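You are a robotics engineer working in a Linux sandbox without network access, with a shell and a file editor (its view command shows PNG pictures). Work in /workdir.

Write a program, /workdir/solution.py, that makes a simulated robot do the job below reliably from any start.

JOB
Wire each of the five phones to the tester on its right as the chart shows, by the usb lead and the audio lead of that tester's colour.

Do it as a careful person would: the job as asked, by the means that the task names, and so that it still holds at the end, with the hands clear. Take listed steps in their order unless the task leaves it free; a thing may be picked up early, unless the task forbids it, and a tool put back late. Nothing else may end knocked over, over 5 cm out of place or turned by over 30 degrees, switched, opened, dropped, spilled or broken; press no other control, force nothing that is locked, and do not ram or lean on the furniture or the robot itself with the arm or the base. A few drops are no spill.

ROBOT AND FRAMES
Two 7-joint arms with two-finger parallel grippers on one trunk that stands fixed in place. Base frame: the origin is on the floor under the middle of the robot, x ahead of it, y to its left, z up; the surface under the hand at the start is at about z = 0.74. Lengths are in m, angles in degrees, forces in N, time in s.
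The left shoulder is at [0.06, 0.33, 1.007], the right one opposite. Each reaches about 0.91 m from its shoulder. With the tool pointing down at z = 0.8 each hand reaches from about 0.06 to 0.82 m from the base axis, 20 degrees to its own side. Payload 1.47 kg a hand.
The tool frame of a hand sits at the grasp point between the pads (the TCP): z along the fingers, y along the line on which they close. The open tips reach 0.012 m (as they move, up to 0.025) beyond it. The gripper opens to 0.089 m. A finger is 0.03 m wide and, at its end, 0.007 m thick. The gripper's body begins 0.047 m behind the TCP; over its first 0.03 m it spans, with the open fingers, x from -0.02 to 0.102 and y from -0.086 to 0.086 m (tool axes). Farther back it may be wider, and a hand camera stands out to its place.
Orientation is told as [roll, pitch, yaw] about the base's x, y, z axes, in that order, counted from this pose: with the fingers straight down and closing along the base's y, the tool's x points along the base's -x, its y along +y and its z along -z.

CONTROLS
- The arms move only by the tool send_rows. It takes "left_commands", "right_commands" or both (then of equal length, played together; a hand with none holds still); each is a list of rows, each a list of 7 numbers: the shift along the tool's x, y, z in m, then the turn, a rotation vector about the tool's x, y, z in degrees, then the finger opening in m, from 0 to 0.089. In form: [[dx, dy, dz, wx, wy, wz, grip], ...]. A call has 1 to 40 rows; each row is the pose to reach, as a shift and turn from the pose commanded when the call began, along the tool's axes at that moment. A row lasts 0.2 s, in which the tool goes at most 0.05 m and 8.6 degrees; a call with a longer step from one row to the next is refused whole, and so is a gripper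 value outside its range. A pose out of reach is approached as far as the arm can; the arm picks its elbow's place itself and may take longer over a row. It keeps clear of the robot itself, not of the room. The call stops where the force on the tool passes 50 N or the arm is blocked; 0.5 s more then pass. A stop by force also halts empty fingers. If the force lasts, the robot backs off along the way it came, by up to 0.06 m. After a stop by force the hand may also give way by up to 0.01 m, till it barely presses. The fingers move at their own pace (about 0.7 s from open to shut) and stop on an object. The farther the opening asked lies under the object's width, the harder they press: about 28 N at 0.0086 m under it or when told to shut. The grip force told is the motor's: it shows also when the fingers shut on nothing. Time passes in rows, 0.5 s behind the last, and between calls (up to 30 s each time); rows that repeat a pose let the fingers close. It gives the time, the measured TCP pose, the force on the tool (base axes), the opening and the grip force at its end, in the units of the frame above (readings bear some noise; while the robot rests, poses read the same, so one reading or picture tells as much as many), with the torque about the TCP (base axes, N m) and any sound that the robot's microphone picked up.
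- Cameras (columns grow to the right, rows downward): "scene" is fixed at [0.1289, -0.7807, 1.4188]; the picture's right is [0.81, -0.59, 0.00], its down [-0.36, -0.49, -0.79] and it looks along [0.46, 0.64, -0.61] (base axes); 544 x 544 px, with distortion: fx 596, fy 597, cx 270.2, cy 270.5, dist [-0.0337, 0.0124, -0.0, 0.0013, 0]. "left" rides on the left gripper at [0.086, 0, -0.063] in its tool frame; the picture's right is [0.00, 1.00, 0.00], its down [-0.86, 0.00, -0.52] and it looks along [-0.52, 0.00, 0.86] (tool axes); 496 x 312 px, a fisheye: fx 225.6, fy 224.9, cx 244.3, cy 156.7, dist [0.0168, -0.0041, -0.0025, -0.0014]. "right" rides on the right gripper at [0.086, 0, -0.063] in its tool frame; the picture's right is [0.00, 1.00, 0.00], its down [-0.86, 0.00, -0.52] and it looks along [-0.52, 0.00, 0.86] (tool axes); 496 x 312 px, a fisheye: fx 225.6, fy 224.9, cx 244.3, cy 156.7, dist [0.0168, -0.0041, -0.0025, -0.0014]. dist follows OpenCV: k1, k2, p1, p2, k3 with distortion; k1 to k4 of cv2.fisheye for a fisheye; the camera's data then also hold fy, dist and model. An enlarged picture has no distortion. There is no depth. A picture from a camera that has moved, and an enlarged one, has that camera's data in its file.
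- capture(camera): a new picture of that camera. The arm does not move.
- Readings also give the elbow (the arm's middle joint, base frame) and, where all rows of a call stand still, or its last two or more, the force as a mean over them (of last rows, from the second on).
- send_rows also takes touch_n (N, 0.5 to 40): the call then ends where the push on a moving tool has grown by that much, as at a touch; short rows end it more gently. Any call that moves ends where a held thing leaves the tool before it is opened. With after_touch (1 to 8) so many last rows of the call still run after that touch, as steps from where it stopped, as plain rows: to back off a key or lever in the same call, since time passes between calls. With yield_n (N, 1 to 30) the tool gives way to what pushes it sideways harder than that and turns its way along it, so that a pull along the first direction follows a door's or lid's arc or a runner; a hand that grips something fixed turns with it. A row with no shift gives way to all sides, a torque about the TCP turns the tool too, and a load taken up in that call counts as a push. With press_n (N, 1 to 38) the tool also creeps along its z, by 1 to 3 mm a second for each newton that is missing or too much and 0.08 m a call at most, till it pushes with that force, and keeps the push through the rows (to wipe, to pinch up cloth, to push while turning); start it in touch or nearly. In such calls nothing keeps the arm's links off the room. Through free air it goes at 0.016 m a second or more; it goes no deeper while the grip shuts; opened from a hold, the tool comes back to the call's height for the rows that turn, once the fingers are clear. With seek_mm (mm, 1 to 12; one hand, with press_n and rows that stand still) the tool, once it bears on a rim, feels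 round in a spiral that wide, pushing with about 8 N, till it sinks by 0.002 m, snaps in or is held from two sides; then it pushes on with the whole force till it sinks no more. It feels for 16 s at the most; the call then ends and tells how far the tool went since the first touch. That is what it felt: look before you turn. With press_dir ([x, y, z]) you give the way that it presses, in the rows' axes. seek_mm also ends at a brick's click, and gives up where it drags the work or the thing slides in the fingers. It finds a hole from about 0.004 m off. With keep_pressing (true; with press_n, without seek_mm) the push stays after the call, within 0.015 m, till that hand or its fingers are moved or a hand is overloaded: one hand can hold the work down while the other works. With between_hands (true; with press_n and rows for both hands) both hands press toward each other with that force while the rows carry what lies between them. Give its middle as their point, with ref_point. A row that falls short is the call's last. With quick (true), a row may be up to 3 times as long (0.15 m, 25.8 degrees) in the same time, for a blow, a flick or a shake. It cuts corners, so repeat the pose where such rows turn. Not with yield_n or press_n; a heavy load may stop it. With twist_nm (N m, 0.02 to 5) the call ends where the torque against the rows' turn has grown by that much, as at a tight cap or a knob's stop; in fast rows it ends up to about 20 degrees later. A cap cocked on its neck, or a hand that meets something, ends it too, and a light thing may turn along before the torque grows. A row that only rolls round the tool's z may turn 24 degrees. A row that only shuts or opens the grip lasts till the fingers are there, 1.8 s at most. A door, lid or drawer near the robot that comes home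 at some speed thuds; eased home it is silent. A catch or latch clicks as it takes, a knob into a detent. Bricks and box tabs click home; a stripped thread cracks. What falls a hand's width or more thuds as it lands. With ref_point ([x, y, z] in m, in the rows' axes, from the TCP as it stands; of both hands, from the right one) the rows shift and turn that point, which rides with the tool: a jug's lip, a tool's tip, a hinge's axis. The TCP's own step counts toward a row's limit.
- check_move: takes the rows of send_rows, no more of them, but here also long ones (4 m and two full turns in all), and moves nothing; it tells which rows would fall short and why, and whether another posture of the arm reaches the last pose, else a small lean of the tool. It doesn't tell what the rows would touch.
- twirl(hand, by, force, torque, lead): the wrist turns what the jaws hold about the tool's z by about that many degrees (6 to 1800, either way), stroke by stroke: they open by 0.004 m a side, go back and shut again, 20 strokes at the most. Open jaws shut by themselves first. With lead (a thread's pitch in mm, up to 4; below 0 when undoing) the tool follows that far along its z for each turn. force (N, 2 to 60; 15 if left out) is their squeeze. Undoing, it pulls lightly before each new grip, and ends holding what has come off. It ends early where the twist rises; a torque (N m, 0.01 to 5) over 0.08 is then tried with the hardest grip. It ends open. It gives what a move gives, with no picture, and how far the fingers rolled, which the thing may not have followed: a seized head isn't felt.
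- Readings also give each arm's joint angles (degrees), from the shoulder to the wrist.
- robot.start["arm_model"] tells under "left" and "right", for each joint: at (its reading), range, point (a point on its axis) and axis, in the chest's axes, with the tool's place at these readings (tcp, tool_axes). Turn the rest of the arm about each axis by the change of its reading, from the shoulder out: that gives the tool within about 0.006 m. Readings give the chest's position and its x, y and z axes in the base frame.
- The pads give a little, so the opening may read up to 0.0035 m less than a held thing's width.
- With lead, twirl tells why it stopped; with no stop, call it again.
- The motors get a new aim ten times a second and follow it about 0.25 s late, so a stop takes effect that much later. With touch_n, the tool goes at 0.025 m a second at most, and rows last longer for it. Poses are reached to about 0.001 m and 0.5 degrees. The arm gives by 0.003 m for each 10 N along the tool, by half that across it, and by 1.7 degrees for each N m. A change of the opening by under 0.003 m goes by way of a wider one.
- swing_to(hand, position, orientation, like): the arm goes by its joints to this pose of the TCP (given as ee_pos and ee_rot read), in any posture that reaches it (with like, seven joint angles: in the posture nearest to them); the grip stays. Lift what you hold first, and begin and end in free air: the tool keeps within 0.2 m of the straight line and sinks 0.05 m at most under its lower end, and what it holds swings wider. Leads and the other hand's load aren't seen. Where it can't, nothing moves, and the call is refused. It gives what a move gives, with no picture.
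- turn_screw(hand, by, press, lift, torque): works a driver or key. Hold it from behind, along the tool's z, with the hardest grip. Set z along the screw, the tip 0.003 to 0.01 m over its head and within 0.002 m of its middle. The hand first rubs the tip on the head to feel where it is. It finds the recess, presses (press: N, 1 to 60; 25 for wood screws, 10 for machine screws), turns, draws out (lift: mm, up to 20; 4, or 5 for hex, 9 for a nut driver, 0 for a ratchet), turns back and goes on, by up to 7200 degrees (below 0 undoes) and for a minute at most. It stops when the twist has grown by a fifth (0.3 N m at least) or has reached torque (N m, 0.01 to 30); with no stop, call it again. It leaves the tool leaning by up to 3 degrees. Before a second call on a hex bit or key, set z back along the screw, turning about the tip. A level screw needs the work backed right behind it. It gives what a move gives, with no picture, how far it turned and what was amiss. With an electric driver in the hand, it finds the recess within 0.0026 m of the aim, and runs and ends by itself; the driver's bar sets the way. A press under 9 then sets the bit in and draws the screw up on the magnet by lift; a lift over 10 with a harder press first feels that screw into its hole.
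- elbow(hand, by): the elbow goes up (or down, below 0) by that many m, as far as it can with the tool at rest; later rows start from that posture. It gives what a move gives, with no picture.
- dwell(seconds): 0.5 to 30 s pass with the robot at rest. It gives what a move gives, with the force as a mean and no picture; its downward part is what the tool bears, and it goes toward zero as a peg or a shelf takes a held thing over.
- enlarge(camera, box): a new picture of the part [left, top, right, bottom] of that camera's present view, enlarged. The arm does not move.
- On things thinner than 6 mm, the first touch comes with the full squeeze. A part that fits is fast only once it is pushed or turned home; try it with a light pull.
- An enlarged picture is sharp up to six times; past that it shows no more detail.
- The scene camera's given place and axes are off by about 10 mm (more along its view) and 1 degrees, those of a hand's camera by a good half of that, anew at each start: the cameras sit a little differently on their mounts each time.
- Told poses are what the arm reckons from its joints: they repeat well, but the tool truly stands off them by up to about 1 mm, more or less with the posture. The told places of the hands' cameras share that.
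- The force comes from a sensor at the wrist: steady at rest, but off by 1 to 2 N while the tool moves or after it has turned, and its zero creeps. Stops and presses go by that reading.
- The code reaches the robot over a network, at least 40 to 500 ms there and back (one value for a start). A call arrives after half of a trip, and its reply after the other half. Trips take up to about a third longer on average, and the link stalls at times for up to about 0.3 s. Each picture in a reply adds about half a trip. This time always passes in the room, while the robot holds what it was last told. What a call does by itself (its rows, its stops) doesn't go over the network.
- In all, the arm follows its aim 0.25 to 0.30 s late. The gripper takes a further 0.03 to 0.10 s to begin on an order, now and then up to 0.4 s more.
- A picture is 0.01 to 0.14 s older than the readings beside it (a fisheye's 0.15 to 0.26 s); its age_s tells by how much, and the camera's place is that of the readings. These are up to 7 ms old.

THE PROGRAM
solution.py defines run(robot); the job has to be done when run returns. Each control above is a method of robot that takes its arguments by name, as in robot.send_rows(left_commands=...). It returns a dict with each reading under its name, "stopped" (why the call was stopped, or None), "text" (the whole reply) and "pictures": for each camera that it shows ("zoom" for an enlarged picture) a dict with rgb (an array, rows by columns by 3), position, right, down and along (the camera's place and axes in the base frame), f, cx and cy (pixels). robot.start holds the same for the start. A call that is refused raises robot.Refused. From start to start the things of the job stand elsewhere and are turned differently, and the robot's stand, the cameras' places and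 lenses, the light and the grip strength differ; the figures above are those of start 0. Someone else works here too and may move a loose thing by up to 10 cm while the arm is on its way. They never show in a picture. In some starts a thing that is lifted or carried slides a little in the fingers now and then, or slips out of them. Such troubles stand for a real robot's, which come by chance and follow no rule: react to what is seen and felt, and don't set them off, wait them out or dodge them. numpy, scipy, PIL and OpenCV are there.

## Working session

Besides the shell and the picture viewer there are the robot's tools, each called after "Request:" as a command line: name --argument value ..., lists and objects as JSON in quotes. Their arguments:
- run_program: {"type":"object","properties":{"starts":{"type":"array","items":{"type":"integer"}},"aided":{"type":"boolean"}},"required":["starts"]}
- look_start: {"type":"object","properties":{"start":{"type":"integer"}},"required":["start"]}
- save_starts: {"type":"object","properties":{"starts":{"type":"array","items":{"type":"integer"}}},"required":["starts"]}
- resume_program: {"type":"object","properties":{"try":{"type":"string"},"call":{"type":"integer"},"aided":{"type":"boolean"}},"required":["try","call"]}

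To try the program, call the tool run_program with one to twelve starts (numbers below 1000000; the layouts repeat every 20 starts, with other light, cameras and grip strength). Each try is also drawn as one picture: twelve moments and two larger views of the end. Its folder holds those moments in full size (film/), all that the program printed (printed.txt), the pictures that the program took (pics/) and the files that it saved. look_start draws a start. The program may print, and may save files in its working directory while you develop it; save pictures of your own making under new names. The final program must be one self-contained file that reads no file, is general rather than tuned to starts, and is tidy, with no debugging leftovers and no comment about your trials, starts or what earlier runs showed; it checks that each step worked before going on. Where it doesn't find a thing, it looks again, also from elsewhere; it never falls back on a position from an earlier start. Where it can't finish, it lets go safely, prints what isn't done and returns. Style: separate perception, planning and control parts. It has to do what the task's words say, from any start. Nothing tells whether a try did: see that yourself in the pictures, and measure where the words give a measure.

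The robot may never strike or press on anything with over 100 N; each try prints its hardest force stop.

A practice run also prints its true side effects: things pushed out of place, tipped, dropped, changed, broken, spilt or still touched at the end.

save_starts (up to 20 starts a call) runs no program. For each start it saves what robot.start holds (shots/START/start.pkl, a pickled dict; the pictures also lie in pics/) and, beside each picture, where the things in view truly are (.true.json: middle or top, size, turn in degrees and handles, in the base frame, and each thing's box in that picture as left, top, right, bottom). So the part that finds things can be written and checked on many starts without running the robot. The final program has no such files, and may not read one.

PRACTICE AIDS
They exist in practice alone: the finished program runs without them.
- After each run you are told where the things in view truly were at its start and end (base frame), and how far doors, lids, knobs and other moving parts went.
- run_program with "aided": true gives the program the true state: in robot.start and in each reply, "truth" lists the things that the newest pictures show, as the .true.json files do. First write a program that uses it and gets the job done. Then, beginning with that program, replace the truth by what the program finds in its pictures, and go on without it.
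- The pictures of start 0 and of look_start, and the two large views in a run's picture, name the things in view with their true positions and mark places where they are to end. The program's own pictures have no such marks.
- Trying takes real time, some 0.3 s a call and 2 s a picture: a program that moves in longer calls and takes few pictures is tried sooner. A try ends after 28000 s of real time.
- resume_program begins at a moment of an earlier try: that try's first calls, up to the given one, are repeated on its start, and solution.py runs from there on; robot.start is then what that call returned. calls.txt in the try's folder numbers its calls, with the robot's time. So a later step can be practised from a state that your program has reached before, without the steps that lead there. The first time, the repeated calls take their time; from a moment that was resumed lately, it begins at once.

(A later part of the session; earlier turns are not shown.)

```bash
cd /workdir && sed -n '233,250p;313,324p' runs/031_start123/log.txt | cut -c1-260; echo; sed -n '251,264p' runs/031_start139/log.txt | cut -c1-260; echo; sed -n '241,254p;275,292p' runs/031_start150/log.txt | cut -c1-260
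```

```text
SKEWED small -1 0.02
    l 404.6 5 [-20.0 317.4 130.0 0.0 0.0 0.0] err [0.8 0.1 -0.1 0.1 0.0 0.1] F [-0.4 -0.1 -0.5] w 0.0 [ -53   56   91  113  -58   79 -123] e1.17   
    r 404.6 5 [-132.5 -297.0 300.0 0.0 0.0 -20.0] err [-0.2 0.0 0.4 -0.2 0.1 -0.2] F [ 0.  -0.1  0.2] w 88.8 [-109   54  125  117  -42  100 -136] e1.20   
saved seat 3 wall 651
gaps red [('small', '7.9/0.4'), ('wide', '0.2/-0.6'), ('audio', '0.4/0.1'), ('audio', '0.1/-0.2')]
    l 407.2 5 [-29.9 348.3 75.0 0.0 0.0 0.0] err [-0.5 -0.1 0.0 0.0 0.0 0.1] F [ 0.   0.3 -0.2] w 18.0 [ -58   60   87  120  -64   74 -123] e1.15   
    r 407.2 5 [-132.5 -297.0 300.0 0.0 0.0 -20.0] err [-0.1 -0.1 -0.8 0.2 0.1 -0.1] F [0.1 0.1 0.3] w 88.8 [-109   55  125  117  -42   99 -136] e1.20   
    l 410.0 4 [-29.9 348.3 32.8 0.0 0.0 0.0] err [0.4 -0.0 -0.5 0.1 0.0 0.1] F [-0.1 -0.2 -0.4] w 18.0 [ -56   61   82  121  -68   69 -121] e1.14   
    l 411.0 1 [-29.9 348.3 32.8 0.0 0.0 0.0] err [0.4 -0.1 -0.3 0.0 0.0 0.1] F [ 0.2  0.  -0.1] w 18.0 [ -56   61   82  121  -68   69 -121] e1.14   
    l 412.7 2 [-29.9 348.3 32.8 0.0 0.0 0.0] err [0.4 -0.1 -0.3 0.0 0.0 0.1] F [0.  0.4 0.2] w 0.0 [ -56   61   82  121  -68   69 -121] e1.14 stopped in row 2 (left hand): the held thing left the tool; the commanded pose is now the measured one  
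    l 413.7 1 [-29.5 348.2 32.5 0.0 0.0 0.1] err [0.0 0.0 0.0 0.0 0.0 0.0] F [0.  0.3 0.4] w 0.0 [ -56   61   82  121  -68   69 -121] e1.14   
    l 415.6 4 [-29.5 348.2 75.0 0.0 0.0 0.1] err [0.5 0.2 -0.1 0.0 -0.1 0.0] F [0.1 0.2 0.5] w 4.0 [ -58   58   87  120  -63   73 -123] e1.16   
    l 417.4 5 [-40.0 347.5 130.0 0.0 0.0 0.0] err [-0.0 0.1 0.0 0.1 0.0 0.1] F [ 0.1 -0.1  0.4] w 4.0 [ -61   56   95  119  -58   78 -124] e1.17   
    r 417.4 5 [-132.5 -297.0 300.0 0.0 0.0 -20.0] err [-0.2 -0.1 0.1 0.2 0.1 -0.2] F [ 0.  -0.1  0.4] w 88.8 [-109   55  125  117  -42   99 -136] e1.20   
saved seat 4 wall 666
gaps red [('small', None), ('wide', '-0.1/-0.7'), ('audio', None), ('audio', '-0.7/-0.2')]
    l 419.8 4 [-30.0 341.3 130.0 0.0 0.0 0.0] err [-0.2 0.3 -0.2 0.1 0.0 0.1] F [0.1 0.  0.1] w 4.0 [ -59   56   93  117  -58   78 -124] e1.17   
    r 419.8 4 [-132.5 -297.0 300.0 0.0 0.0 -20.0] err [-0.3 -0.1 0.2 -0.1 -0.3 0.3] F [-0.1  0.2  0.3] w 88.8 [-109   55  126  117  -43   99 -137] e1.20   
gaps red [('small', None)]
    l 498.3 5 [-52.0 336.3 75.0 0.0 0.0 0.0] err [-0.4 0.4 0.0 -0.1 0.0 0.3] F [0.1 0.2 0.1] w 0.0 [ -59   56   88  124  -62   70 -121] e1.17   
    r 498.3 5 [-132.5 -297.0 300.0 0.0 0.0 -20.0] err [0.5 -0.0 0.5 0.1 -0.5 -0.1] F [ 0.1 -0.2  0.4] w 88.8 [-109   55  126  117  -43   99 -136] e1.20   
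    l 501.1 3 [-52.0 336.3 27.0 0.0 0.0 0.0] err [0.2 -0.4 -0.4 0.1 0.2 -0.3] F [ 0.3 -0.4  0.4] w 0.0 [ -56   58   80  125  -67   66 -119] e1.16   
    l 502.9 5 [-52.0 351.3 27.0 0.0 0.0 0.0] err [0.1 -0.2 0.3 0.0 0.1 -0.3] F [ 0.1  0.1 -0.5] w 0.0 [ -58   58   81  126  -67   65 -121] e1.16   
    l 504.4 3 [-52.0 351.3 75.0 0.0 0.0 0.0] err [0.4 -0.4 -0.1 0.0 0.1 -0.2] F [-0.2  0.6 -0.4] w 0.0 [ -61   56   88  125  -62   70 -123] e1.17   
SKEWED small 1 0.011
    l 506.2 5 [-20.0 317.4 130.0 0.0 0.0 0.0] err [-0.5 -0.4 -0.1 0.1 0.1 -0.2] F [ 0.   0.4 -0.3] w 0.0 [ -53   53   90  113  -55   76 -124] e1.18   
    r 506.2 5 [-132.5 -297.0 300.0 0.0 0.0 -20.0] err [0.2 -0.1 -0.3 0.0 0.2 0.4] F [0.2 0.  0.2] w 88.8 [-108   55  125  117  -43  100 -137] e1.20   
saved seat 11 wall 798
gaps red [('small', None), ('wide', '-0.6/-1.0'), ('audio', '9.6/-0.2'), ('audio', '-0.1/-0.3')]
    l 508.9 5 [-31.6 374.4 75.0 0.0 0.0 0.0] err [0.7 0.0 -0.2 0.2 -0.3 0.1] F [-0.1  0.7 -0.5] w 14.9 [ -62   56   87  122  -62   71 -126] e1.17   

SKEWED small 1 0.011
    l 388.0 5 [-20.0 317.4 130.0 0.0 0.0 0.0] err [-0.4 -0.1 0.1 -0.2 -0.3 0.4] F [-0.1  0.  -0.1] w 0.0 [ -29   43   49   81  -33   70 -156] e1.20   
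    r 388.0 5 [-282.2 -398.5 300.0 0.0 0.0 -20.0] err [0.0 0.3 -0.3 0.1 0.0 -0.2] F [-1.1  0.6 -0.3] w 88.7 [-116   48  126  118  -37   94 -141] e1.23   
saved seat 8 wall 651
gaps red [('small', '-0.0/4.6'), ('wide', '-0.2/-0.5'), ('audio', '0.2/-0.2'), ('audio', '-0.0/-0.4')]
    l 390.3 5 [-22.0 352.5 75.0 0.0 0.0 0.0] err [0.7 0.4 -0.3 0.0 0.2 -0.2] F [ 0.1 -0.2  0.1] w 22.9 [ -31   46   46   85  -35   64 -159] e1.18   
    r 390.3 5 [-282.2 -398.5 300.0 0.0 0.0 -20.0] err [0.0 0.1 -0.2 -0.4 0.0 0.3] F [-1.   0.3 -0.4] w 88.7 [-115   48  126  118  -37   94 -142] e1.23   
    l 392.9 4 [-22.0 352.5 32.8 0.0 0.0 0.0] err [0.7 -0.1 4.3 0.3 -0.3 0.3] F [-0.1 -0.1  0. ] w 22.9 [ -30   49   44   87  -38   59 -156] e1.17 stopped in row 4 (left hand): the force on the tool changed by as much as was asked; the commanded pose now li  
    l 394.4 4 [-21.3 352.3 75.0 0.3 -0.3 0.3] err [-0.3 0.0 0.3 0.0 -0.1 0.1] F [0.  0.1 0. ] w 27.9 [ -31   46   46   86  -35   63 -158] e1.19   
    l 396.1 5 [-40.0 347.5 130.0 0.0 0.0 0.0] err [-0.4 -0.3 -0.3 0.0 0.0 0.2] F [0.2 0.  0. ] w 27.9 [ -34   39   49   88  -31   67 -159] e1.21   
    r 396.1 5 [-282.2 -398.5 300.0 0.0 0.0 -20.0] err [0.0 0.1 -0.3 0.1 0.0 0.4] F [-1.   0.3 -0.7] w 88.7 [-115   48  126  118  -37   94 -142] e1.22   
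saved seat 9 wall 659
gaps red [('small', '1.2/5.1'), ('wide', '-0.5/-0.3'), ('audio', '0.9/-0.2'), ('audio', '-1.1/0.1')]
    l 398.6 5 [-23.2 352.9 75.0 0.0 0.0 0.0] err [0.5 0.4 0.5 0.0 0.0 -0.2] F [ 0.1 -0.1  0. ] w 22.9 [ -31   46   45   86  -35   63 -159] e1.19   

SKEWED wide -1 0.022
    r 424.4 5 [-20.0 -314.6 130.0 0.0 0.0 0.0] err [0.5 1.0 -0.6 -0.5 0.1 -0.1] F [ 0.   0.  -0.2] w 0.0 [ -55   48   72   95  -48   74 -154] e1.19   
    l 424.4 5 [-232.1 482.3 300.0 0.0 0.0 20.0] err [0.1 0.4 -0.3 0.3 0.1 -0.0] F [ 0.2  0.1 -0.3] w 88.8 [-114   49  126  117  -38   96 -140] e1.22   
saved seat 1 wall 664
gaps purple [('small', '0.3/0.5'), ('wide', '-0.1/-6.5'), ('audio', '0.1/0.3'), ('audio', '0.3/-0.0')]
    r 426.9 5 [-22.0 -348.3 75.0 0.0 0.0 0.0] err [0.4 -0.3 -0.5 0.1 -0.2 -0.0] F [0.  0.1 0.1] w 28.1 [ -58   52   68   98  -52   68 -155] e1.17   
    l 426.9 5 [-232.1 482.3 300.0 0.0 0.0 20.0] err [-0.5 -1.1 -0.3 -0.2 0.1 -0.0] F [ 0.4  0.  -0.2] w 88.8 [-114   50  126  118  -38   96 -140] e1.22   
    r 429.6 4 [-22.0 -348.3 32.8 0.0 0.0 0.0] err [-0.3 -0.1 4.2 -0.1 0.4 -0.0] F [-0.1 -0.1  0. ] w 28.1 [ -56   55   65   98  -55   65 -154] e1.16 stopped in row 4 (right hand): the force on the tool changed by as much as was asked; the commanded pose now l 
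    r 431.5 4 [-22.3 -348.4 75.0 -0.1 0.4 -0.0] err [-0.6 -0.3 0.3 0.0 -0.1 0.0] F [-0.3 -0.2 -0.1] w 32.7 [ -57   52   68   97  -51   68 -155] e1.17   
    r 433.3 5 [-40.0 -284.6 130.0 0.0 0.0 0.0] err [-0.3 -0.1 -0.1 0.0 -0.1 -0.1] F [ 0.2 -0.2 -0.1] w 32.7 [ -57   46   75  101  -47   72 -150] e1.20   
    l 433.3 5 [-232.1 482.3 300.0 0.0 0.0 20.0] err [0.1 0.2 -0.4 -0.2 0.1 -0.0] F [ 0.1 -0.2 -0.2] w 88.8 [-114   50  126  117  -38   96 -140] e1.22   
saved seat 2 wall 673
gaps purple [('small', '0.3/0.2'), ('wide', '-0.4/-6.5'), ('audio', '0.8/-0.1'), ('audio', '-0.2/-0.3')]
    r 436.0 5 [-22.0 -348.4 75.0 0.0 0.0 0.0] err [-0.6 0.1 -0.1 0.0 -0.1 -0.1] F [ 0.2 -0.1  0.1] w 28.1 [ -58   51   68   98  -51   68 -155] e1.17   
SKEWED small -1 0.02
    r 462.7 5 [-20.0 -314.6 130.0 0.0 0.0 0.0] err [0.2 -0.2 0.2 -0.2 -0.1 0.2] F [0.  0.1 0. ] w 0.0 [ -55   46   70   95  -46   72 -155] e1.20   
    l 462.7 5 [-232.1 482.3 300.0 0.0 0.0 20.0] err [-0.7 0.1 -0.4 -0.3 -0.4 0.1] F [ 0.1 -0.2 -0.1] w 88.8 [-114   50  126  118  -39   95 -140] e1.22   
saved seat 5 wall 714
gaps purple [('small', '7.3/-3.9'), ('wide', '0.6/-6.2'), ('audio', '0.1/0.2'), ('audio', '0.6/-0.4')]
    r 465.4 5 [-29.3 -287.2 75.0 0.0 0.0 0.0] err [0.5 0.2 0.5 -0.2 -0.1 0.2] F [0.1 0.2 0. ] w 22.1 [ -53   49   68  101  -50   66 -149] e1.18   
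    l 465.4 5 [-232.1 482.3 300.0 0.0 0.0 20.0] err [-0.1 0.6 -0.5 0.2 0.2 0.1] F [ 0.   0.  -0.2] w 88.8 [-114   50  126  117  -39   96 -140] e1.22   
    r 468.1 4 [-29.3 -287.2 32.8 0.0 0.0 0.0] err [-0.8 0.4 -0.3 0.2 0.1 -0.3] F [0.  0.1 0.2] w 22.1 [ -51   52   63  102  -53   62 -148] e1.17   
    r 469.2 1 [-29.3 -283.7 32.8 0.0 0.0 0.0] err [-0.6 0.1 -0.3 0.2 0.0 -0.3] F [-0.1  0.3  0.2] w 22.1 [ -51   52   63  102  -53   62 -147] e1.17   
    r 470.6 2 [-29.3 -283.7 32.8 0.0 0.0 0.0] err [-0.7 0.0 -0.3 0.2 0.0 -0.3] F [-0.2  0.2  0.1] w 0.0 [ -51   52   63  102  -53   62 -147] e1.17   
    r 471.7 1 [-30.0 -283.7 32.5 0.2 0.0 -0.3] err [0.0 0.0 0.0 0.0 0.0 0.0] F [ 0.1  0.4 -0.1] w 0.0 [ -51   52   63  102  -53   62 -147] e1.17   
    r 473.7 4 [-30.0 -283.7 75.0 0.2 0.0 -0.3] err [-0.2 -0.4 -0.3 0.0 0.0 0.0] F [-0.1  0.2 -0.5] w 4.0 [ -52   49   67  101  -49   65 -149] e1.18   
    r 475.6 5 [-22.6 -348.0 75.0 0.0 0.0 0.0] err [-0.4 -0.6 -0.4 0.2 0.0 -0.3] F [-0.4  0.  -0.2] w 28.1 [ -57   50   66   98  -50   67 -156] e1.18   
    l 475.6 5 [-232.1 482.3 300.0 0.0 0.0 20.0] err [0.2 -0.7 0.7 0.3 0.2 -0.0] F [ 0.3 -0.1 -0.1] w 88.8 [-113   50  126  117  -38   96 -140] e1.22   
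    r 478.3 4 [-22.6 -348.0 32.8 0.0 0.0 0.0] err [-0.3 0.5 0.0 0.2 0.1 0.2] F [ 0.1 -0.2  0.2] w 28.1 [ -55   53   62   99  -53   63 -155] e1.16   
    r 479.6 2 [-22.6 -342.5 32.8 0.0 0.0 0.0] err [-0.3 -0.1 -0.4 0.1 0.1 0.1] F [-0.5 -0.7 -0.1] w 28.1 [ -55   53   62   99  -53   63 -154] e1.16   
    r 481.4 2 [-22.6 -342.5 32.8 0.0 0.0 0.0] err [-0.6 0.5 -0.5 0.2 0.2 0.2] F [-1.6  0.7  0.2] w 15.8 [ -55   53   62   99  -53   63 -154] e1.16   
    r 483.1 4 [-15.0 -342.5 32.8 0.0 0.0 0.0] err [-5.1 0.5 -0.4 0.1 0.8 0.2] F [-12.9   0.5   4.6] w 15.8 [ -53   54   62   98  -53   64 -155] e1.16   
```

```bash
cd /workdir && cat src/30_leads.py
```

```text
# ======================================================================================
# Perception: plugs and cables
# ======================================================================================

TRACE_STEP = 4 * MM
HALF_SHADE = 0.955          # between the light on the upper and on the lower cable at a crossing


@dataclass(eq=False)
class Plug:
    """A plug's body as seen: its middle on the table, the way that it points and its size."""
    colour: str
    middle: complex
    yaw: float
    length: float
    width: float
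    misfit: float = 0.0

    def at(self, offsets):
        return self.middle + offsets * heading(self.yaw)

    @property
    def front(self):
        return self.at(self.length / 2)

    @property
    def tail(self):
        return self.at(-self.length / 2 - RELIEF_LENGTH)

    def unlikeness(self, kind):
        """How badly its size fits that kind, lying flat or on its side, in mm."""
        shape = PLUGS[kind]
        across = min(abs(self.width - shape.width), abs(self.width - BODY_HEIGHT) + 1.5 * MM)
        return (across + 0.4 * abs(self.length - shape.length)) / MM

    @property
    def kind(self):
        return min(PLUGS, key=self.unlikeness)

    def outline(self, margin=0.0):
        return self.at(rectangle(-self.length / 2 - margin, self.length / 2 + margin, self.width / 2 + margin))

    def gaps_to(self, places):
        """How far places lie outside of its body and its sleeve."""
        offsets = (places - self.middle) / heading(self.yaw)
        return np.maximum(outside_of_plug(offsets, self.length, self.width, 0j), -offsets.real - self.length / 2 - RELIEF_LENGTH)

    def pin_outline(self):
        shape = PLUGS[self.kind]
        return self.at(rectangle(0, self.length / 2 + shape.pin_length, shape.mouth[0]))


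def outside_of_plug(offsets, length, width, slant):
    """How far offsets lie outside of the outline of a rounded body and its sleeve, seen at a slant."""
    ahead, left = offsets.real, np.abs(offsets.imag)
    sweep = slant * BODY_HEIGHT / 3
    normal = 1j * heading(np.angle(slant))
    body = reduce(np.maximum, [np.abs(ahead) - length / 2 - abs(sweep.real), left - width / 2 - abs(sweep.imag),
                               np.abs((offsets / normal).real) - abs(normal.real) * length / 2 - abs(normal.imag) * width / 2])
    radius = np.interp(ahead, [-length / 2 - RELIEF_LENGTH, -length / 2], [2 * MM, SLEEVE_RADIUS])
    return np.minimum(body, np.maximum(left - radius * np.hypot(1, slant.imag), ahead))


def fit_plug(patch, guess):
    """Fits the outline of a plug to its colour in the patch. Other cables may cover it or lie beside it."""
    window = Grid(-0.021 - 0.014j, 0.022 + 0.0141j, 0.7 * MM)
    places = guess.at(window.places)
    own, other = own_and_other([patch.grid.read(strength, places) for strength in patch.strengths], guess.colour)
    trusted = np.maximum(1 - 2 * cv2.dilate(other, disc(1)), 0) * patch.grid.read(patch.seen, places)
    slant = patch.slant(guess.middle) / heading(guess.yaw)

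    def misfits(values, softness):
        outside = outside_of_plug((window.places - under(values)) / heading(values[2]), *values[3:], slant)
        gap = own - (0.5 - 0.5 * np.tanh(outside / softness))
        weights = trusted / (1 + (gap > 0) * np.square(np.square(np.maximum(outside, 0) / (2.5 * softness))))
        return np.append(gap * weights, (values[3:] - [0.023, 0.012]) / (4 * MM))

    values = np.array([0, 0, 0, guess.length, guess.width])
    for softness in (1.3 * MM, 0.7 * MM):
        fit = least_squares(misfits, values, x_scale=[MM, MM, 0.1, MM, MM], args=(softness,), max_nfev=10, ftol=3e-3)
        values = fit.x
    inside = outside_of_plug((window.places - under(values)) / heading(values[2]), *values[3:], slant) < 0
    misfit = np.sqrt(2 * fit.cost / (trusted[inside].sum() + 1)) + 0.3 * (1 - np.sum(own[inside]) / (inside.sum() + 1))
    return Plug(guess.colour, guess.at(under(values)), wrap(guess.yaw + values[2]), *values[3:], misfit)


def plug_guesses(grid, strengths, colour):
    """Rough plugs, the likeliest first: thick spots of a colour with a cable behind and none around."""
    own, other = own_and_other(strengths, colour)
    other = cv2.dilate(other, disc(grid.cells(1 * MM)))
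    bridged = np.maximum(own, np.minimum(cv2.morphologyEx(own, cv2.MORPH_CLOSE, disc(grid.cells(3.5 * MM))), other))
    thickness = cv2.distanceTransform((bridged > 0.5).astype(np.uint8), cv2.DIST_L2, 3) * grid.cell
    stride = grid.cells(1.6 * MM)
    middles = grid.places[::stride, ::stride][thickness[::stride, ::stride] > 3.1 * MM]
    middles = middles[::1 + len(middles) // 800]
    if not len(middles):
        return []
    maybe_own = np.maximum(bridged, 0.6 * other)
    yaws, widths = np.arange(0, 2 * np.pi, 12 * DEG), (0.0095, 0.015)
    aheads, sides = np.array([-9, -4.5, 0, 4.5, 9]) * MM, np.array([-1, 1])
    scores = []
    for width in widths:
        parts = [(1.0, maybe_own, lattice(aheads, sides * (width / 2 - 1.5 * MM))),
                 (0.5, maybe_own, lattice([-0.016, -0.019, -0.022], [0])),
                 (-0.5, own, lattice(aheads, sides * (width / 2 + 4 * MM))),
                 (-0.4, own, lattice([0.0175], [-0.003, 0, 0.003])),
                 (-0.3, own, lattice([-0.019], sides * 0.006))]
        scores.append(sum(weight * grid.read(image, middles[:, None, None] + np.outer(heading(yaws), offsets)).mean(axis=-1)
                          for weight, image, offsets in parts))
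    scores, guesses = np.array(scores), []
    while scores.max() > 0.9 and len(guesses) < 8:
        which, where, way = np.unravel_index(np.argmax(scores), scores.shape)
        guesses.append(Plug(colour, middles[where], yaws[way], 0.023, widths[which]))
        offsets = (middles - middles[where]) / heading(yaws[way])
        scores[:, (np.abs(offsets.real) < 0.018) & (np.abs(offsets.imag) < 0.008)] = 0
    return guesses


def trace_cable(grid, ridge, start, yaw, ends=()):
    """Follows a cable from a start by a beam search. For each plug of ends that a cable of the right
    length can reach, and under None for the best open path, gives (share of it seen, path)."""
    turns = np.array([0, -6, 6, -14, 14, -26, 26]) * DEG
    places, ways, scores = np.array([start]), heading([yaw]), np.zeros(1)
    history, results = [], {}

    def path_to(index):
        path = []
        for earlier, parents in reversed(history):
            path.append(earlier[index])
            index = parents[index]
        return np.array([start, *path[::-1]])

    for count in range(1, round(1.08 * CABLE_LENGTH / TRACE_STEP) + 1):
        ways = ways[:, None] * heading(turns)
        gains = grid.read(ridge, places[:, None, None] + ways[..., None] * [TRACE_STEP / 2, TRACE_STEP]).mean(axis=-1)
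        scores = (scores[:, None] + gains - 1.2 * turns ** 2).ravel()
        places, ways = (places[:, None] + TRACE_STEP * ways).ravel(), ways.ravel()
        order = np.argsort(-scores)
        cells = np.round(places / (2.5 * MM))
        keys = 1e6 * cells.real + 1e2 * cells.imag + np.round(np.angle(ways) / (15 * DEG))
        kept = order[np.sort(np.unique(keys[order], return_index=True)[1])[:200]]
        places, ways, scores = places[kept], ways[kept], scores[kept]
        history.append((places, kept // len(turns)))
        length = count * TRACE_STEP
        if count == round(0.88 * CABLE_LENGTH / TRACE_STEP):
            results[None] = scores[0] / count, path_to(0)
        for end in ends if length > 0.82 * CABLE_LENGTH else []:
            misses = np.abs((places - end.tail) / (3 * MM)) ** 2 + np.abs((ways - heading(end.yaw)) / 0.5) ** 2
            shares = (scores - misses - ((length - CABLE_LENGTH) / 0.015) ** 2) / count
            if shares.max() > results.get(end, (0.5,))[0]:
                results[end] = shares.max(), path_to(shares.argmax())
    return results


@dataclass(eq=False)
class End:
    """A loose end of a lead: its socket, its plug if that is seen, and its cable's path from there on in even steps."""
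    socket: Socket
    plug: Plug = None
    path: np.ndarray = None


@dataclass(eq=False)
class Lead:
    """A lead that is not yet fully plugged in."""
    ends: list
    whole: bool             # whether its cable is followed all the way from one loose plug to the other
    covered: np.ndarray = None      # the places at which other leads are seen to lie on it

    @property
    def key(self):
        return self.ends[0].socket.key

    @property
    def colour(self):
        return self.ends[0].socket.colour

    @property
    def half_wired(self):
        return len(self.ends) == 1

    @property
    def plugs(self):
        return [end.plug for end in self.ends if end.plug]

    @property
    def paths(self):
        return [end.path for end in self.ends if end.path is not None]

    @cached_property
    def cable(self):
        """Places in small steps all along its cable."""
        return np.concatenate([np.interp(np.arange(0, len(path) - 1, 0.25), range(len(path)), path)
                               for path in self.paths[:1 if self.whole else 2]])

    @cached_property
    def course(self):
        """Places all along its cable and its plugs."""
        return np.concatenate([self.cable[::2], *(np.linspace(plug.tail, plug.front, 20) for plug in self.plugs)])

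    def gaps_to(self, places):
        """How far places lie outside of its outline."""
        return reduce(np.minimum, (plug.gaps_to(places) for plug in self.plugs),
                      np.abs(places[:, None] - self.cable).min(axis=1) - CABLE_RADIUS)

    def is_covered_at(self, plug):
        return np.any(np.abs(self.covered - plug.middle) < plug.length / 2)


class Table:
    """What some views show of the leads on the table."""

    def __init__(self, views, grid, height=BODY_HEIGHT / 2, expected=()):
        """The expected plugs are sought first, where they were last seen."""
        self.grid, self.expected = grid, expected
        self.patches = [Patch(view, grid, height) for view in views]
        self.strengths = np.zeros((len(COLOURS), *grid.shape), np.float32)
        self.chroma, nearest = np.zeros(grid.shape, np.float32), np.full(grid.shape, np.inf, np.float32)
        for patch in self.patches:
            aside = np.abs(grid.places[0].imag - patch.eye.imag)
            better = (cv2.erode(patch.seen, disc(3)) > 0.99) & (aside < nearest)
            for whole, part in [(self.strengths, patch.strengths), (self.chroma, patch.chroma), (nearest, aside)]:
                np.copyto(whole, part, where=better)
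        self.found = {}

    def plugs(self, colour):
        """The loose plugs of a colour."""
        if colour not in self.found:
            plugs, expected = [], [plug for plug in self.expected if plug.colour == colour]
            for guess in expected + plug_guesses(self.grid, self.strengths, colour):
                corners = guess.at(lattice([-0.022, 0.018], [-0.012, 0.012]))
                plug = fit_plug(max(self.patches, key=lambda patch: self.grid.read(patch.seen, corners).sum()
                                    - abs(patch.slant(guess.middle))), guess)
                is_new = all(abs(plug.middle - other.middle) > 7 * MM for other in plugs)
                on_table = plug.middle.real < PLATE_FRONT and abs(plug.middle.imag) < TABLE_HALF_WIDTH + 0.02
                if is_new and on_table and plug.misfit < 0.45 and plug.unlikeness(plug.kind) < 4 + 3 * (guess in expected):
                    plugs.append(plug)
            self.found[colour] = plugs
        return self.found[colour]

    def ridge(self, colour):
        """High along the middle of that colour's cables, and fair where they may be hidden or out of sight."""
        own, other = own_and_other(self.strengths, colour)
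        hidden = np.maximum(other, self.grid.places.real < TABLE_FRONT - 0.06)
        return cv2.GaussianBlur(np.maximum(own, 0.55 * hidden), (0, 0), 0.7 * MM / self.grid.cell)

    def leads(self, colour, sockets, seated):
        """The leads of a colour that have open sockets; the plugs seen are shared out by size and cable."""
        groups = [group for name in WIRING
                  if (group := [socket for socket in sockets if socket.key == (colour, name) and socket not in seated])]
        if not groups:
            return []
        plugs, ridge = self.plugs(colour)[:6], self.ridge(colour)
        traces = {plug: trace_cable(self.grid, ridge, plug.tail, plug.yaw + np.pi, set(plugs) - {plug}) for plug in plugs}
        linked = {plug for plug in plugs if any(share > 0.8 for end, (share, _) in traces[plug].items() if end)}

        def readings(sockets):
            for pair in product([None, *plugs], repeat=len(sockets)):
                seen = [plug for plug in pair if plug]
                if len(set(seen)) < len(seen):
                    continue
                links = [(*traces[one][other], one) for one in seen for other in seen if other in traces[one]]
                if links:
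                    share, path, start = max(links, key=lambda link: link[0])
                    paths = {plug: path if plug is start else path[::-1] for plug in seen}
                else:
                    share = max((traces[plug][None][0] for plug in seen), default=0.6) - 0.2 * len(linked.intersection(seen))
                    paths = {plug: traces[plug][None][1] for plug in seen}
                cost = 25 * (0.8 - share) + sum(plug.unlikeness(socket.kind) + 3 * plug.misfit if plug else 8
                                                for plug, socket in zip(pair, sockets))
                if len(seen) == 2:
                    cost += 4 * (not links) + 0.5 * (seen[0].middle.imag < seen[1].middle.imag)
                yield cost, Lead([End(socket, plug, paths.get(plug)) for socket, plug in zip(sockets, pair)], bool(links))

        def shares_no_plug(choice):
            seen = [plug for _, lead in choice for plug in lead.plugs]
            return len(set(seen)) == len(seen)

        choices = filter(shares_no_plug, product(*(list(readings(group)) for group in groups)))
        leads = [lead for _, lead in min(choices, key=lambda choice: sum(cost for cost, _ in choice))]
        for lead in leads:
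            if lead.half_wired and not lead.plugs:
                lead.ends[0].path = self.path_to_rack(next(socket for socket in seated if socket.key == lead.key))
        leads = [lead for lead in leads if lead.paths]
        for lead in leads:
            lead.covered = np.concatenate([self.hidden_places(lead), *(self.underpasses(lead, other) for other in leads if other is not lead)])
        return leads

    def path_to_rack(self, socket):
        """The path of the cable that hangs from a socket, from its far end on, or None."""
        tail = complex(-PLUGS[socket.kind].length - RELIEF_LENGTH, socket.left)
        slant = min((patch.slant(tail) for patch in self.patches), key=abs)
        start = tail + slant * (SOCKET_HEIGHT - BODY_HEIGHT / 2)
        share, path = trace_cable(self.grid, self.ridge(socket.colour), start, np.pi)[None]
        return path[::-1] if share > 0.55 else None

    def hidden_places(self, lead):
        """Where other colours show instead of a lead."""
        own, other = own_and_other([self.grid.read(strength, lead.course) for strength in self.strengths], lead.colour)
        return lead.course[(other > 0.5) & (own < 0.4)]

    def underpasses(self, lead, other):
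        """Where a lead passes under another of its colour: there it is shaded more than that one."""
        crossings, count = ndimage.label(other.gaps_to(lead.course) < 0.7 * MM)
        places = [lead.course[crossings == number + 1].mean() for number in range(count)]
        return [place for place in places if self.light_on(lead, other, place) < self.light_on(other, lead, place) - 0.035]

    def light_on(self, lead, other, place):
        """How bright a lead's cable is right beside the other lead at a crossing, compared with farther off."""
        near = np.abs(lead.cable - place) < 0.035
        cable, across = lead.cable[near], 0.5j * MM * heading(np.angle(np.gradient(lead.cable)[near]))
        gaps = other.gaps_to(cable)
        beside, clear = (0.5 * MM < gaps) & (gaps < 2.5 * MM), gaps > 5.5 * MM
        if np.abs(lead.cable - place).min() > 4 * MM and any(plug.gaps_to(place) < MM for plug in lead.plugs) or not (beside.any() and clear.any()):
            return HALF_SHADE
        chroma = self.grid.read(self.chroma, cable + np.outer([-1, 0, 1], across)).max(axis=0)
        return chroma[beside].mean() / (np.median(chroma[clear]) + 1e-6)


def find_cable_again(table, colour, piece):
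    """The small shift at which a piece of cable shows in another view, or None."""
    shifts = lattice(*[np.arange(-0.008, 0.0081, 0.0005)] * 2)
    shares = table.grid.read(table.ridge(colour), shifts[:, None] + piece).mean(axis=1) - 8 * np.abs(shifts)
    return shifts[shares.argmax()] if shares.max() > 0.62 else None


def patch_before_rack(view, point):
    """What a view shows round a point before the face, in the level plane through it."""
    low, high = under(point) - 0.045 - 0.02j, under(point) + 0.026 + 0.02j
    return Patch(view, Grid(low, complex(min(high.real, -3 * MM), high.imag), 0.3 * MM), point[2])


def find_held_plug(view, socket, front):
    """The middle of the front of a held plug's body, which should be about that point, and the angle by
    which it points down; None if it is not seen. A plug that points down looks shorter; it was taken
    with its lowest edge on the table. The sleeve tells where it is sideways, as no finger hides that."""
    shape, patch = PLUGS[socket.kind], patch_before_rack(view, front)
    plug = fit_plug(patch, Plug(socket.colour, under(front) - shape.length / 2, 0.0, shape.length, shape.width))
    if plug.length < shape.held_length - 2 * MM:    # it may reach farther ahead than it was sought
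        plug = fit_plug(patch, replace(plug, middle=plug.at((shape.held_length - plug.length) / 2), length=shape.held_length))
    rear = plug.at(-plug.length / 2)
    log('fit', cmm(plug.front - under(front)), 'yaw %.1f %.1fx%.1f m%.2f' % (plug.yaw / DEG, plug.length * 1e3, plug.width * 1e3, plug.misfit))  #DBG
    if plug.misfit > 0.5 or abs(plug.front - under(front)) > 0.016:
        return None

    slant, droops = patch.slant(rear).real, np.arange(-12, 45, 0.5) * DEG
    sines, cosines = np.sin(droops), np.cos(droops)
    changes = ((shape.length - 2 * EDGE_RADIUS) * (cosines - 1 - slant * sines)
               + (BODY_HEIGHT - 2 * EDGE_RADIUS) * (sines + slant * (cosines - 1)))
    best = np.argmin(np.abs(shape.held_length + changes - plug.length))
    rises = np.maximum(shape.pin_length * sines + (shape.mouth[1] - BODY_HEIGHT / 2) * cosines, -shape.length * sines)
    rise = max(rises[best], 0)

    lefts = front[1] + np.arange(-25, 26) * 0.2 * MM
    sleeve = lattice(rear.real - slant * BODY_HEIGHT / 3 - np.arange(1, 5) * MM, lefts).reshape(4, -1)
    weights = np.clip(patch.grid.read(patch.strengths[COLOURS.index(socket.colour)], sleeve).mean(axis=0) - 0.2, 1e-6, None)
    ahead = plug.front.real - rise * patch.slant(plug.front).real
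    return np.array([ahead, np.average(lefts, weights=weights), front[2] + rise]), droops[best]


def seat_error(view, socket):
    """How far the rear of the plug in a socket lies behind and to the left of a seated one's, or None if there is no plug."""
    shape, patch = PLUGS[socket.kind], patch_before_rack(view, socket.point)
    rear, step = complex(-shape.seated_length, socket.left), 0.25 * MM
    aheads, lefts = np.arange(0.008, -0.012, -step), np.arange(-56, 57) * step
    own = patch.grid.read(patch.strengths[COLOURS.index(socket.colour)], rear + lattice(aheads, lefts)).reshape(len(aheads), -1)
    widths = own.sum(axis=1) * step
    body = np.median(widths[:16])
    if body < 0.7 * shape.width:
        return None
    end = aheads[np.argmax(widths < body - 0.3 * (shape.width - 2 * SLEEVE_RADIUS))]
    gap = -end - patch.slant(rear).real * BODY_HEIGHT / 3
    if gap < -5 * MM:       # it lies on the table, under the socket
        return None
    return gap, np.average(lefts, weights=own[12:24].sum(axis=0))
```

```bash
cd /workdir && cat src/40_plan.py | head -330
```

```text
# ======================================================================================
# Planning: reach
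# ======================================================================================

SHOULDER = np.array([0.06, 0.33, 1.007])
WRIST_HEIGHT = 0.273        # above the finger tips
STEEPEST_LEAN = 15 * DEG    # of fingers that reach for a cable near the robot
WRIST_RANGE = (0.25, 0.694)     # of its distance from the shoulder


def pose_at(place, height, yaw=0.0, pitch=0.0, roll=0.0):
    return np.array([place.real, place.imag, height, roll, pitch, yaw], float)


def leaning(yaw, lean):
    """The pitch and the roll of a hand at that yaw whose fingers lean towards the robot."""
    return {"pitch": lean * np.cos(yaw), "roll": lean * np.sin(yaw)}


def raised(pose, height):
    return np.array([*pose[:2], height, *pose[3:]])


def advanced(pose, distance):
    return np.array([pose[0] + distance, *pose[1:]])


def own_yaw(side, yaw):
    """That yaw, counted within the range through which this hand's wrist can turn."""
    middle = SIDES[side] * 115 * DEG
    return middle + wrap(yaw - middle)


@dataclass
class Arm:
    """What one arm can reach near the table."""
    side: str
    frame: Frame

    @property
    def sign(self):
        return SIDES[self.side]

    def outwards(self, place):
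        """How far a place lies out to this arm's own side."""
        return self.sign * self.frame.to_base(above(place, 0))[..., 1]

    def reaches(self, places, yaw=0.0, pitch=0.0, height=0.0):
        shoulder = under(self.frame.from_base(SHOULDER * [1, self.sign, 1]))
        distances = np.hypot(np.abs(places + WRIST_HEIGHT * np.sin(pitch) * heading(yaw) - shoulder), height)
        return (WRIST_RANGE[0] < distances) & (distances < WRIST_RANGE[1])

    def flies_over(self, places):
        return self.reaches(places, height=FLIGHT_HEIGHT) & (self.outwards(places) > -FARTHEST_CROSSING)

    def least_turn(self, place):
        """The wrist turns far to its own side, but to the other only this far, and less the farther out it is."""
        return max(-50 + 92 * self.outwards(place), -45) * DEG

    def lean_at(self, place):
        """The least lean towards the robot at which the hand reaches a place near it, or None."""
        return next((lean for lean in np.linspace(0, STEEPEST_LEAN, 16) if self.reaches(place, 0, lean)), None)

    def flip_for(self, place, yaw):
        """The turn, none or a half, that lets the hand lie along that yaw."""
        return 0.0 if self.sign * wrap(yaw) > self.least_turn(place) else self.sign * np.pi

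    def way_to_hold(self, plug, socket):
        """The yaw and the pitch at which the hand can take a plug and bring it home, or None."""
        turned, least = self.sign * own_yaw(self.side, plug.yaw), self.least_turn(plug.middle)
        if not least - 15 * DEG < turned < 170 * DEG:
            return None
        yaw = self.sign * max(turned, least)
        return next(((yaw, pitch) for pitch in self.pitches_at(socket) if self.reaches(plug.middle, yaw, pitch)), None)

    def pitches_at(self, socket):
        """The pitches at which the hand reaches a socket, the most upright first."""
        return [pitch for pitch in np.arange(0, -13, -1) * DEG if self.reaches(1j * socket.left - GRASP_BACK, 0, pitch)]


# ======================================================================================
# Planning: grasps
# ======================================================================================

GRASP_BACK = 0.018          # from a plug body's front to the middle of the fingers
RAISED_REACH = 0.135        # from the face, up to which a cable that is plugged in hangs higher than a loose plug lies
OVER_CABLES = 0.003         # a height at which the finger tips pass over cables and still get a plug


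@dataclass
class Grasp:
    """Where and how far the finger tips go down, along which way the thing lies between them, and how open they are."""
    place: complex
    yaw: float
    opening: float
    height: float = None    # None: till they feel the table
    pitch: float = 0.0
    roll: float = 0.0
    entry: complex = None   # where the fingers come down shut, if they have to push raised cables aside

    def pose(self, height):
        """The pose in which the lowest corners of the finger tips are at that height."""
        corner = FINGER_HALF_WIDTH * np.sin(abs(self.pitch)) + (self.opening / 2 + FINGER_THICKNESS) * np.sin(abs(self.roll))
        return pose_at(self.place, height + corner, self.yaw, self.pitch, self.roll)

    @property
    def way_out(self):
        """The place to which a plug is drawn before it is raised, so that no raised cable is left over its pin."""
        return self.entry - np.clip(self.entry.real + RAISED_REACH + 0.01, 0, 0.025) * heading(self.yaw)


class Room:
    """What is in the way on the table: cables, solid things such as plugs, and the tall ones at the rack."""

    def __init__(self, table, seated, leaving=None):
        """The lead that is leaving does not count."""
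        grid = self.grid = table.grid
        self.seated = seated
        thin = (table.strengths > 0.4).astype(np.uint8)
        self.tall = (grid.places.real > PLATE_FRONT).astype(np.uint8)
        self.solids = np.zeros_like(self.tall)
        for socket in seated:
            shape = PLUGS[socket.kind]
            grid.paint(self.tall, 1j * socket.left + rectangle(-shape.length, 0, shape.width / 2))
            grid.paint(self.solids, lattice([0, -0.05], [socket.left]), 4 * MM)
        for plug in (plug for colour in COLOURS for plug in table.plugs(colour)):
            own = thin[COLOURS.index(plug.colour)]
            grid.paint(own, plug.outline(2.5 * MM), value=0)
            grid.paint(own, [plug.middle, plug.tail], 9 * MM, value=0)
            if not (leaving and plug in leaving.plugs):
                grid.paint(self.solids, plug.outline())
                grid.paint(self.solids, plug.pin_outline())
                grid.paint(self.solids, [plug.middle, plug.tail], 4 * MM)
        for path in leaving.paths if leaving else []:
            grid.paint(thin[COLOURS.index(leaving.colour)], path, 8 * MM, value=0)
        self.cables = thin.max(axis=0)
        self.solids |= self.tall | cv2.morphologyEx(self.cables, cv2.MORPH_OPEN, disc(grid.cells(4 * MM)))

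    @cached_property
    def distances(self):
        """From solid things and from cables, in cells."""
        return [cv2.convertScaleAbs(cv2.distanceTransform(1 - mask, cv2.DIST_L2, 3)) for mask in (self.solids, self.cables)]

    def crowding(self, places):
        """The cost of laying a plug on these places (last axis), for want of room round it."""
        from_solids, from_cables = (self.grid.read(cells, places).min(axis=-1) * self.grid.cell for cells in self.distances)
        from_edge = TABLE_HALF_WIDTH - np.abs(places.imag).max(axis=-1)
        return sum(cost * np.square(1 - np.minimum(distance / wanted, 1))
                   for cost, distance, wanted in [(20, from_solids, 0.028), (4, from_cables, 0.016), (20, from_edge, 0.035)])

    def grasp_round(self, outline, place, yaw, margins):
        """A grasp that leaves margins to the right and left of an outline, and the shares of the
        fingers' way that solid things and cables take up."""
        def share(mask, lefts):
            aheads = np.linspace(-1, 1, 13) * (FINGER_HALF_WIDTH + MM)
            return self.grid.read(mask, place + lattice(aheads, lefts.ravel()) * heading(yaw)).mean()

        lefts = ((outline - place) / heading(yaw)).imag
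        edges, sides = np.array([lefts.min(), lefts.max()]), np.array([-1, 1])
        opened = edges + sides * margins
        tips = np.linspace(edges + sides * 1.3 * MM, opened + sides * (FINGER_THICKNESS + MM), 7)
        knuckles = np.linspace(edges, opened + sides * KNUCKLE_THICKNESS, 9)
        return (Grasp(place + 1j * opened.mean() * heading(yaw), yaw, np.ptp(opened)),
                share(self.solids, tips) + share(self.tall, knuckles), share(self.cables, tips))

    def entry_for(self, grasp, socket):
        """The nearest place beside the raised cables that pass through the grasp of a plug for that socket,
        or None if there are none. From there they should not be pushed towards the socket."""
        def taken(left, half_width):
            band = lattice(np.arange(-0.013, 0.035, 0.002), left + np.arange(-half_width, half_width, 0.8 * MM))
            band = grasp.place + band * heading(grasp.yaw)
            return np.mean(self.grid.read(self.cables, band) * (band.real > -RAISED_REACH))

        origin = min((other.left for other in self.seated), key=lambda left: abs(left - grasp.place.imag), default=np.inf)
        if abs(origin - grasp.place.imag) > 0.07 or not taken(0, grasp.opening / 2 + FINGER_THICKNESS + MM):
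            return None
        towards = np.sign((socket.left - origin) * np.cos(grasp.yaw))
        left = min(np.arange(-22, 23) * MM, key=lambda left: (
            taken(left, FINGER_THICKNESS + 3 * MM) + abs(left) / 2 + 0.04 * (towards * left < -3 * MM)))
        return grasp.place + 1j * left * heading(grasp.yaw)


def plug_grasp(plug, yaw, room):
    """The cost and the best grasp of a plug's body at that yaw; the grasp is None if there is no room for any."""
    outline = replace(plug, width=max(plug.width, PLUGS[plug.kind].width)).outline()
    best = np.inf, None
    for back, *margins in product([0, 4 * MM], *[[4.5 * MM, 3 * MM, 1.5 * MM]] * 2):
        grasp, solids, cables = room.grasp_round(outline, plug.at(plug.length / 2 - GRASP_BACK - back), yaw, margins)
        cost = (back + 9 * MM - sum(margins)) / 0.012 + (cables > 0) + 8 * cables
        if not solids and cost < best[0]:
            best = cost, replace(grasp, height=OVER_CABLES if cables else None)
    return best


def parting_grasp(plug, grasp, socket, room):
    """A plug's grasp, changed so that it first pushes raised cables aside if there are any.
    It is opened wider, as the plug gives way when its own cable is pushed."""
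    entry = room.entry_for(grasp, socket)
    if entry is None:
        return grasp
    wider = plug_grasp(replace(plug, width=plug.width + 9 * MM), grasp.yaw, room)[1]
    return replace(wider or grasp, height=OVER_CABLES, entry=entry)


def cable_grasps(path, indices, room):
    """Yields (cost, index, grasp) for grasps at points of a cable's path; their yaws point to its start."""
    for index, skew in product(indices, np.array([0, -15, 15]) * DEG):
        held = path[max(index - 4, 0):index + 5]
        yaw = np.angle(held[0] - held[-1]) + skew
        outline = np.add.outer(held, 2.5j * MM * heading(yaw) * np.array([-1, 1]))
        grasp, solids, cables = room.grasp_round(outline, path[index], yaw, np.array([2.5 * MM] * 2))
        if not solids:
            yield 2 * abs(skew) + 6 * (cables > 0) + 40 * cables, index, grasp


# ======================================================================================
# Planning: how leads get in each other's way
# ======================================================================================

LOOP_REACH = 0.18           # from the face, of a lead that is plugged in


def intrusion(places, back, front, half_width):
    """From 0 to 1, how far any of the places (last axis) reach into a strip along the first axis."""
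    depths = np.minimum(half_width - np.abs(places.imag), np.minimum(places.real - back, front - places.real))
    return np.clip(depths.max(axis=-1) / 0.015, 0, 1)


def burden(lead, other):
    """The cost of moving a lead that touches the other one. If that lies on it, it is hoisted and thrown about."""
    def touches(places):
        return np.any(np.abs(places[:, None] - other.course) < 5 * MM)

    return 13 if touches(lead.covered) else 2 * touches(lead.course)


def sweeping(lead, mouths, other):
    """From 0 to 1, how far the other lead lies where a lead slides to when its plugs go to these mouths."""
    slid = lead.course[lead.course.real > lead.course.real.min() + 0.025]
    passed = np.concatenate([slid, mouths, [mouths.mean() - LOOP_REACH + 0.02]])
    hull = cv2.convexHull(np.float32(above(passed, 0)[:, :2]))
    depth = max(cv2.pointPolygonTest(hull, (place.real, place.imag), True) for place in other.course[::5])
    return np.clip(depth / 0.02 + 0.4, 0, 1)


def covering(lead, mouths, other):
    """The cost of the other lead coming to lie under a lead's loop, once that hangs from these mouths."""
    def share(places):
        half_widths = np.interp(places.real, [-LOOP_REACH, 0], [0.06, np.ptp(mouths.imag) / 2 + 0.026])
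        return intrusion(places - mouths.mean(), -LOOP_REACH, 0.05, half_widths)

    plugs = sum(share(np.array([plug.front, plug.tail])) for plug in other.plugs)
    return 2 * plugs if other.colour == lead.colour else 12 * plugs + 6 * share(other.course)


# ======================================================================================
# Planning: the next step
# ======================================================================================

CARRY_HEIGHT = 0.046        # of the finger tips that carry a plug
DRAG_HEIGHT = 0.012         # of the finger tips that drag a cable
HANG_LENGTH = 0.175         # of a lead that is held by its middle
FLIGHT_HEIGHT = 0.22        # of the finger tips that carry it so
LANDING_LEFTS = (0.05, -0.032)  # of its plugs from its bend, once it is laid down again
LANDING_LENGTH = 0.153      # from the middles of these plugs to the bend
LANDING_PLACES = lattice(np.arange(-0.17, -0.054, 0.005), np.arange(-0.42, 0.421, 0.004))
PARKING_LINES = {-0.215: 0, -0.19: 2}   # for the fronts of plugs that wait behind the loops, with their costs
FARTHEST_CROSSING = 0.13    # of a raised hand to the other side, where the other hand waits
OVERHANG = 0.04             # beyond the table's edge, up to which a bend sags little enough to be taken
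STEPS_PER_LEAD = 22
FAIR_RISK = 6
CLEARING_SHARE = 0.5        # of the risk in getting a lead out of the way; the rest comes anyway, when it is that lead's turn
URGENCY = 20                # of a lead that is plugged in at one end only
NO_OFFER = np.inf, None


@dataclass
class PlugIn:
    """Take a loose plug to its socket."""
    arm: Arm
    end: End
    refuge: complex = None  # a free place for it, should it not go in


@dataclass
class Move:
    """Take a lead by its cable or a plug, and lay it down elsewhere."""
    arm: Arm
    end: End
    grasp: Grasp
    width: float            # of what is taken
    piece: np.ndarray       # of the lead round the grasp, by which it is found again
    landing: complex
    way: list               # of the finger tips, as long as the lead may catch on others
    flight: list = ()       # their further way, with the lead hanging free


@dataclass
class Record:
    """What has been tried with one lead."""
    steps: int = 0
    setbacks: list = field(default_factory=list)    # (socket, side) in plugging in, since it was last moved
    landings: list = field(default_factory=list)
    failed_grasps: list = field(default_factory=list)

    def doubt(self, step):
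        """The cost of trying yet again to plug an end in from where it lies."""
        return sum(2.5 + 1.5 * (side == step.arm.side) for socket, side in self.setbacks if socket == step.end.socket)

    def weariness(self, grasp):
        """The cost of moving the lead yet again, by that grasp."""
        return 1.5 * len(self.landings) + 5 * nearness(grasp.place, self.failed_grasps)


class Progress:
    """What is done and what was tried."""

    def __init__(self, sockets):
        self.sockets, self.seated, self.records = sockets, set(), defaultdict(Record)

    @property
    def open_sockets(self):
        return [socket for socket in self.sockets if socket not in self.seated]

    def note(self, step, worked):
        record = self.records[step.end.socket.key]
        record.steps += 1
        if isinstance(step, PlugIn) and worked:
            self.seated.add(step.end.socket)
        elif isinstance(step, PlugIn):
```

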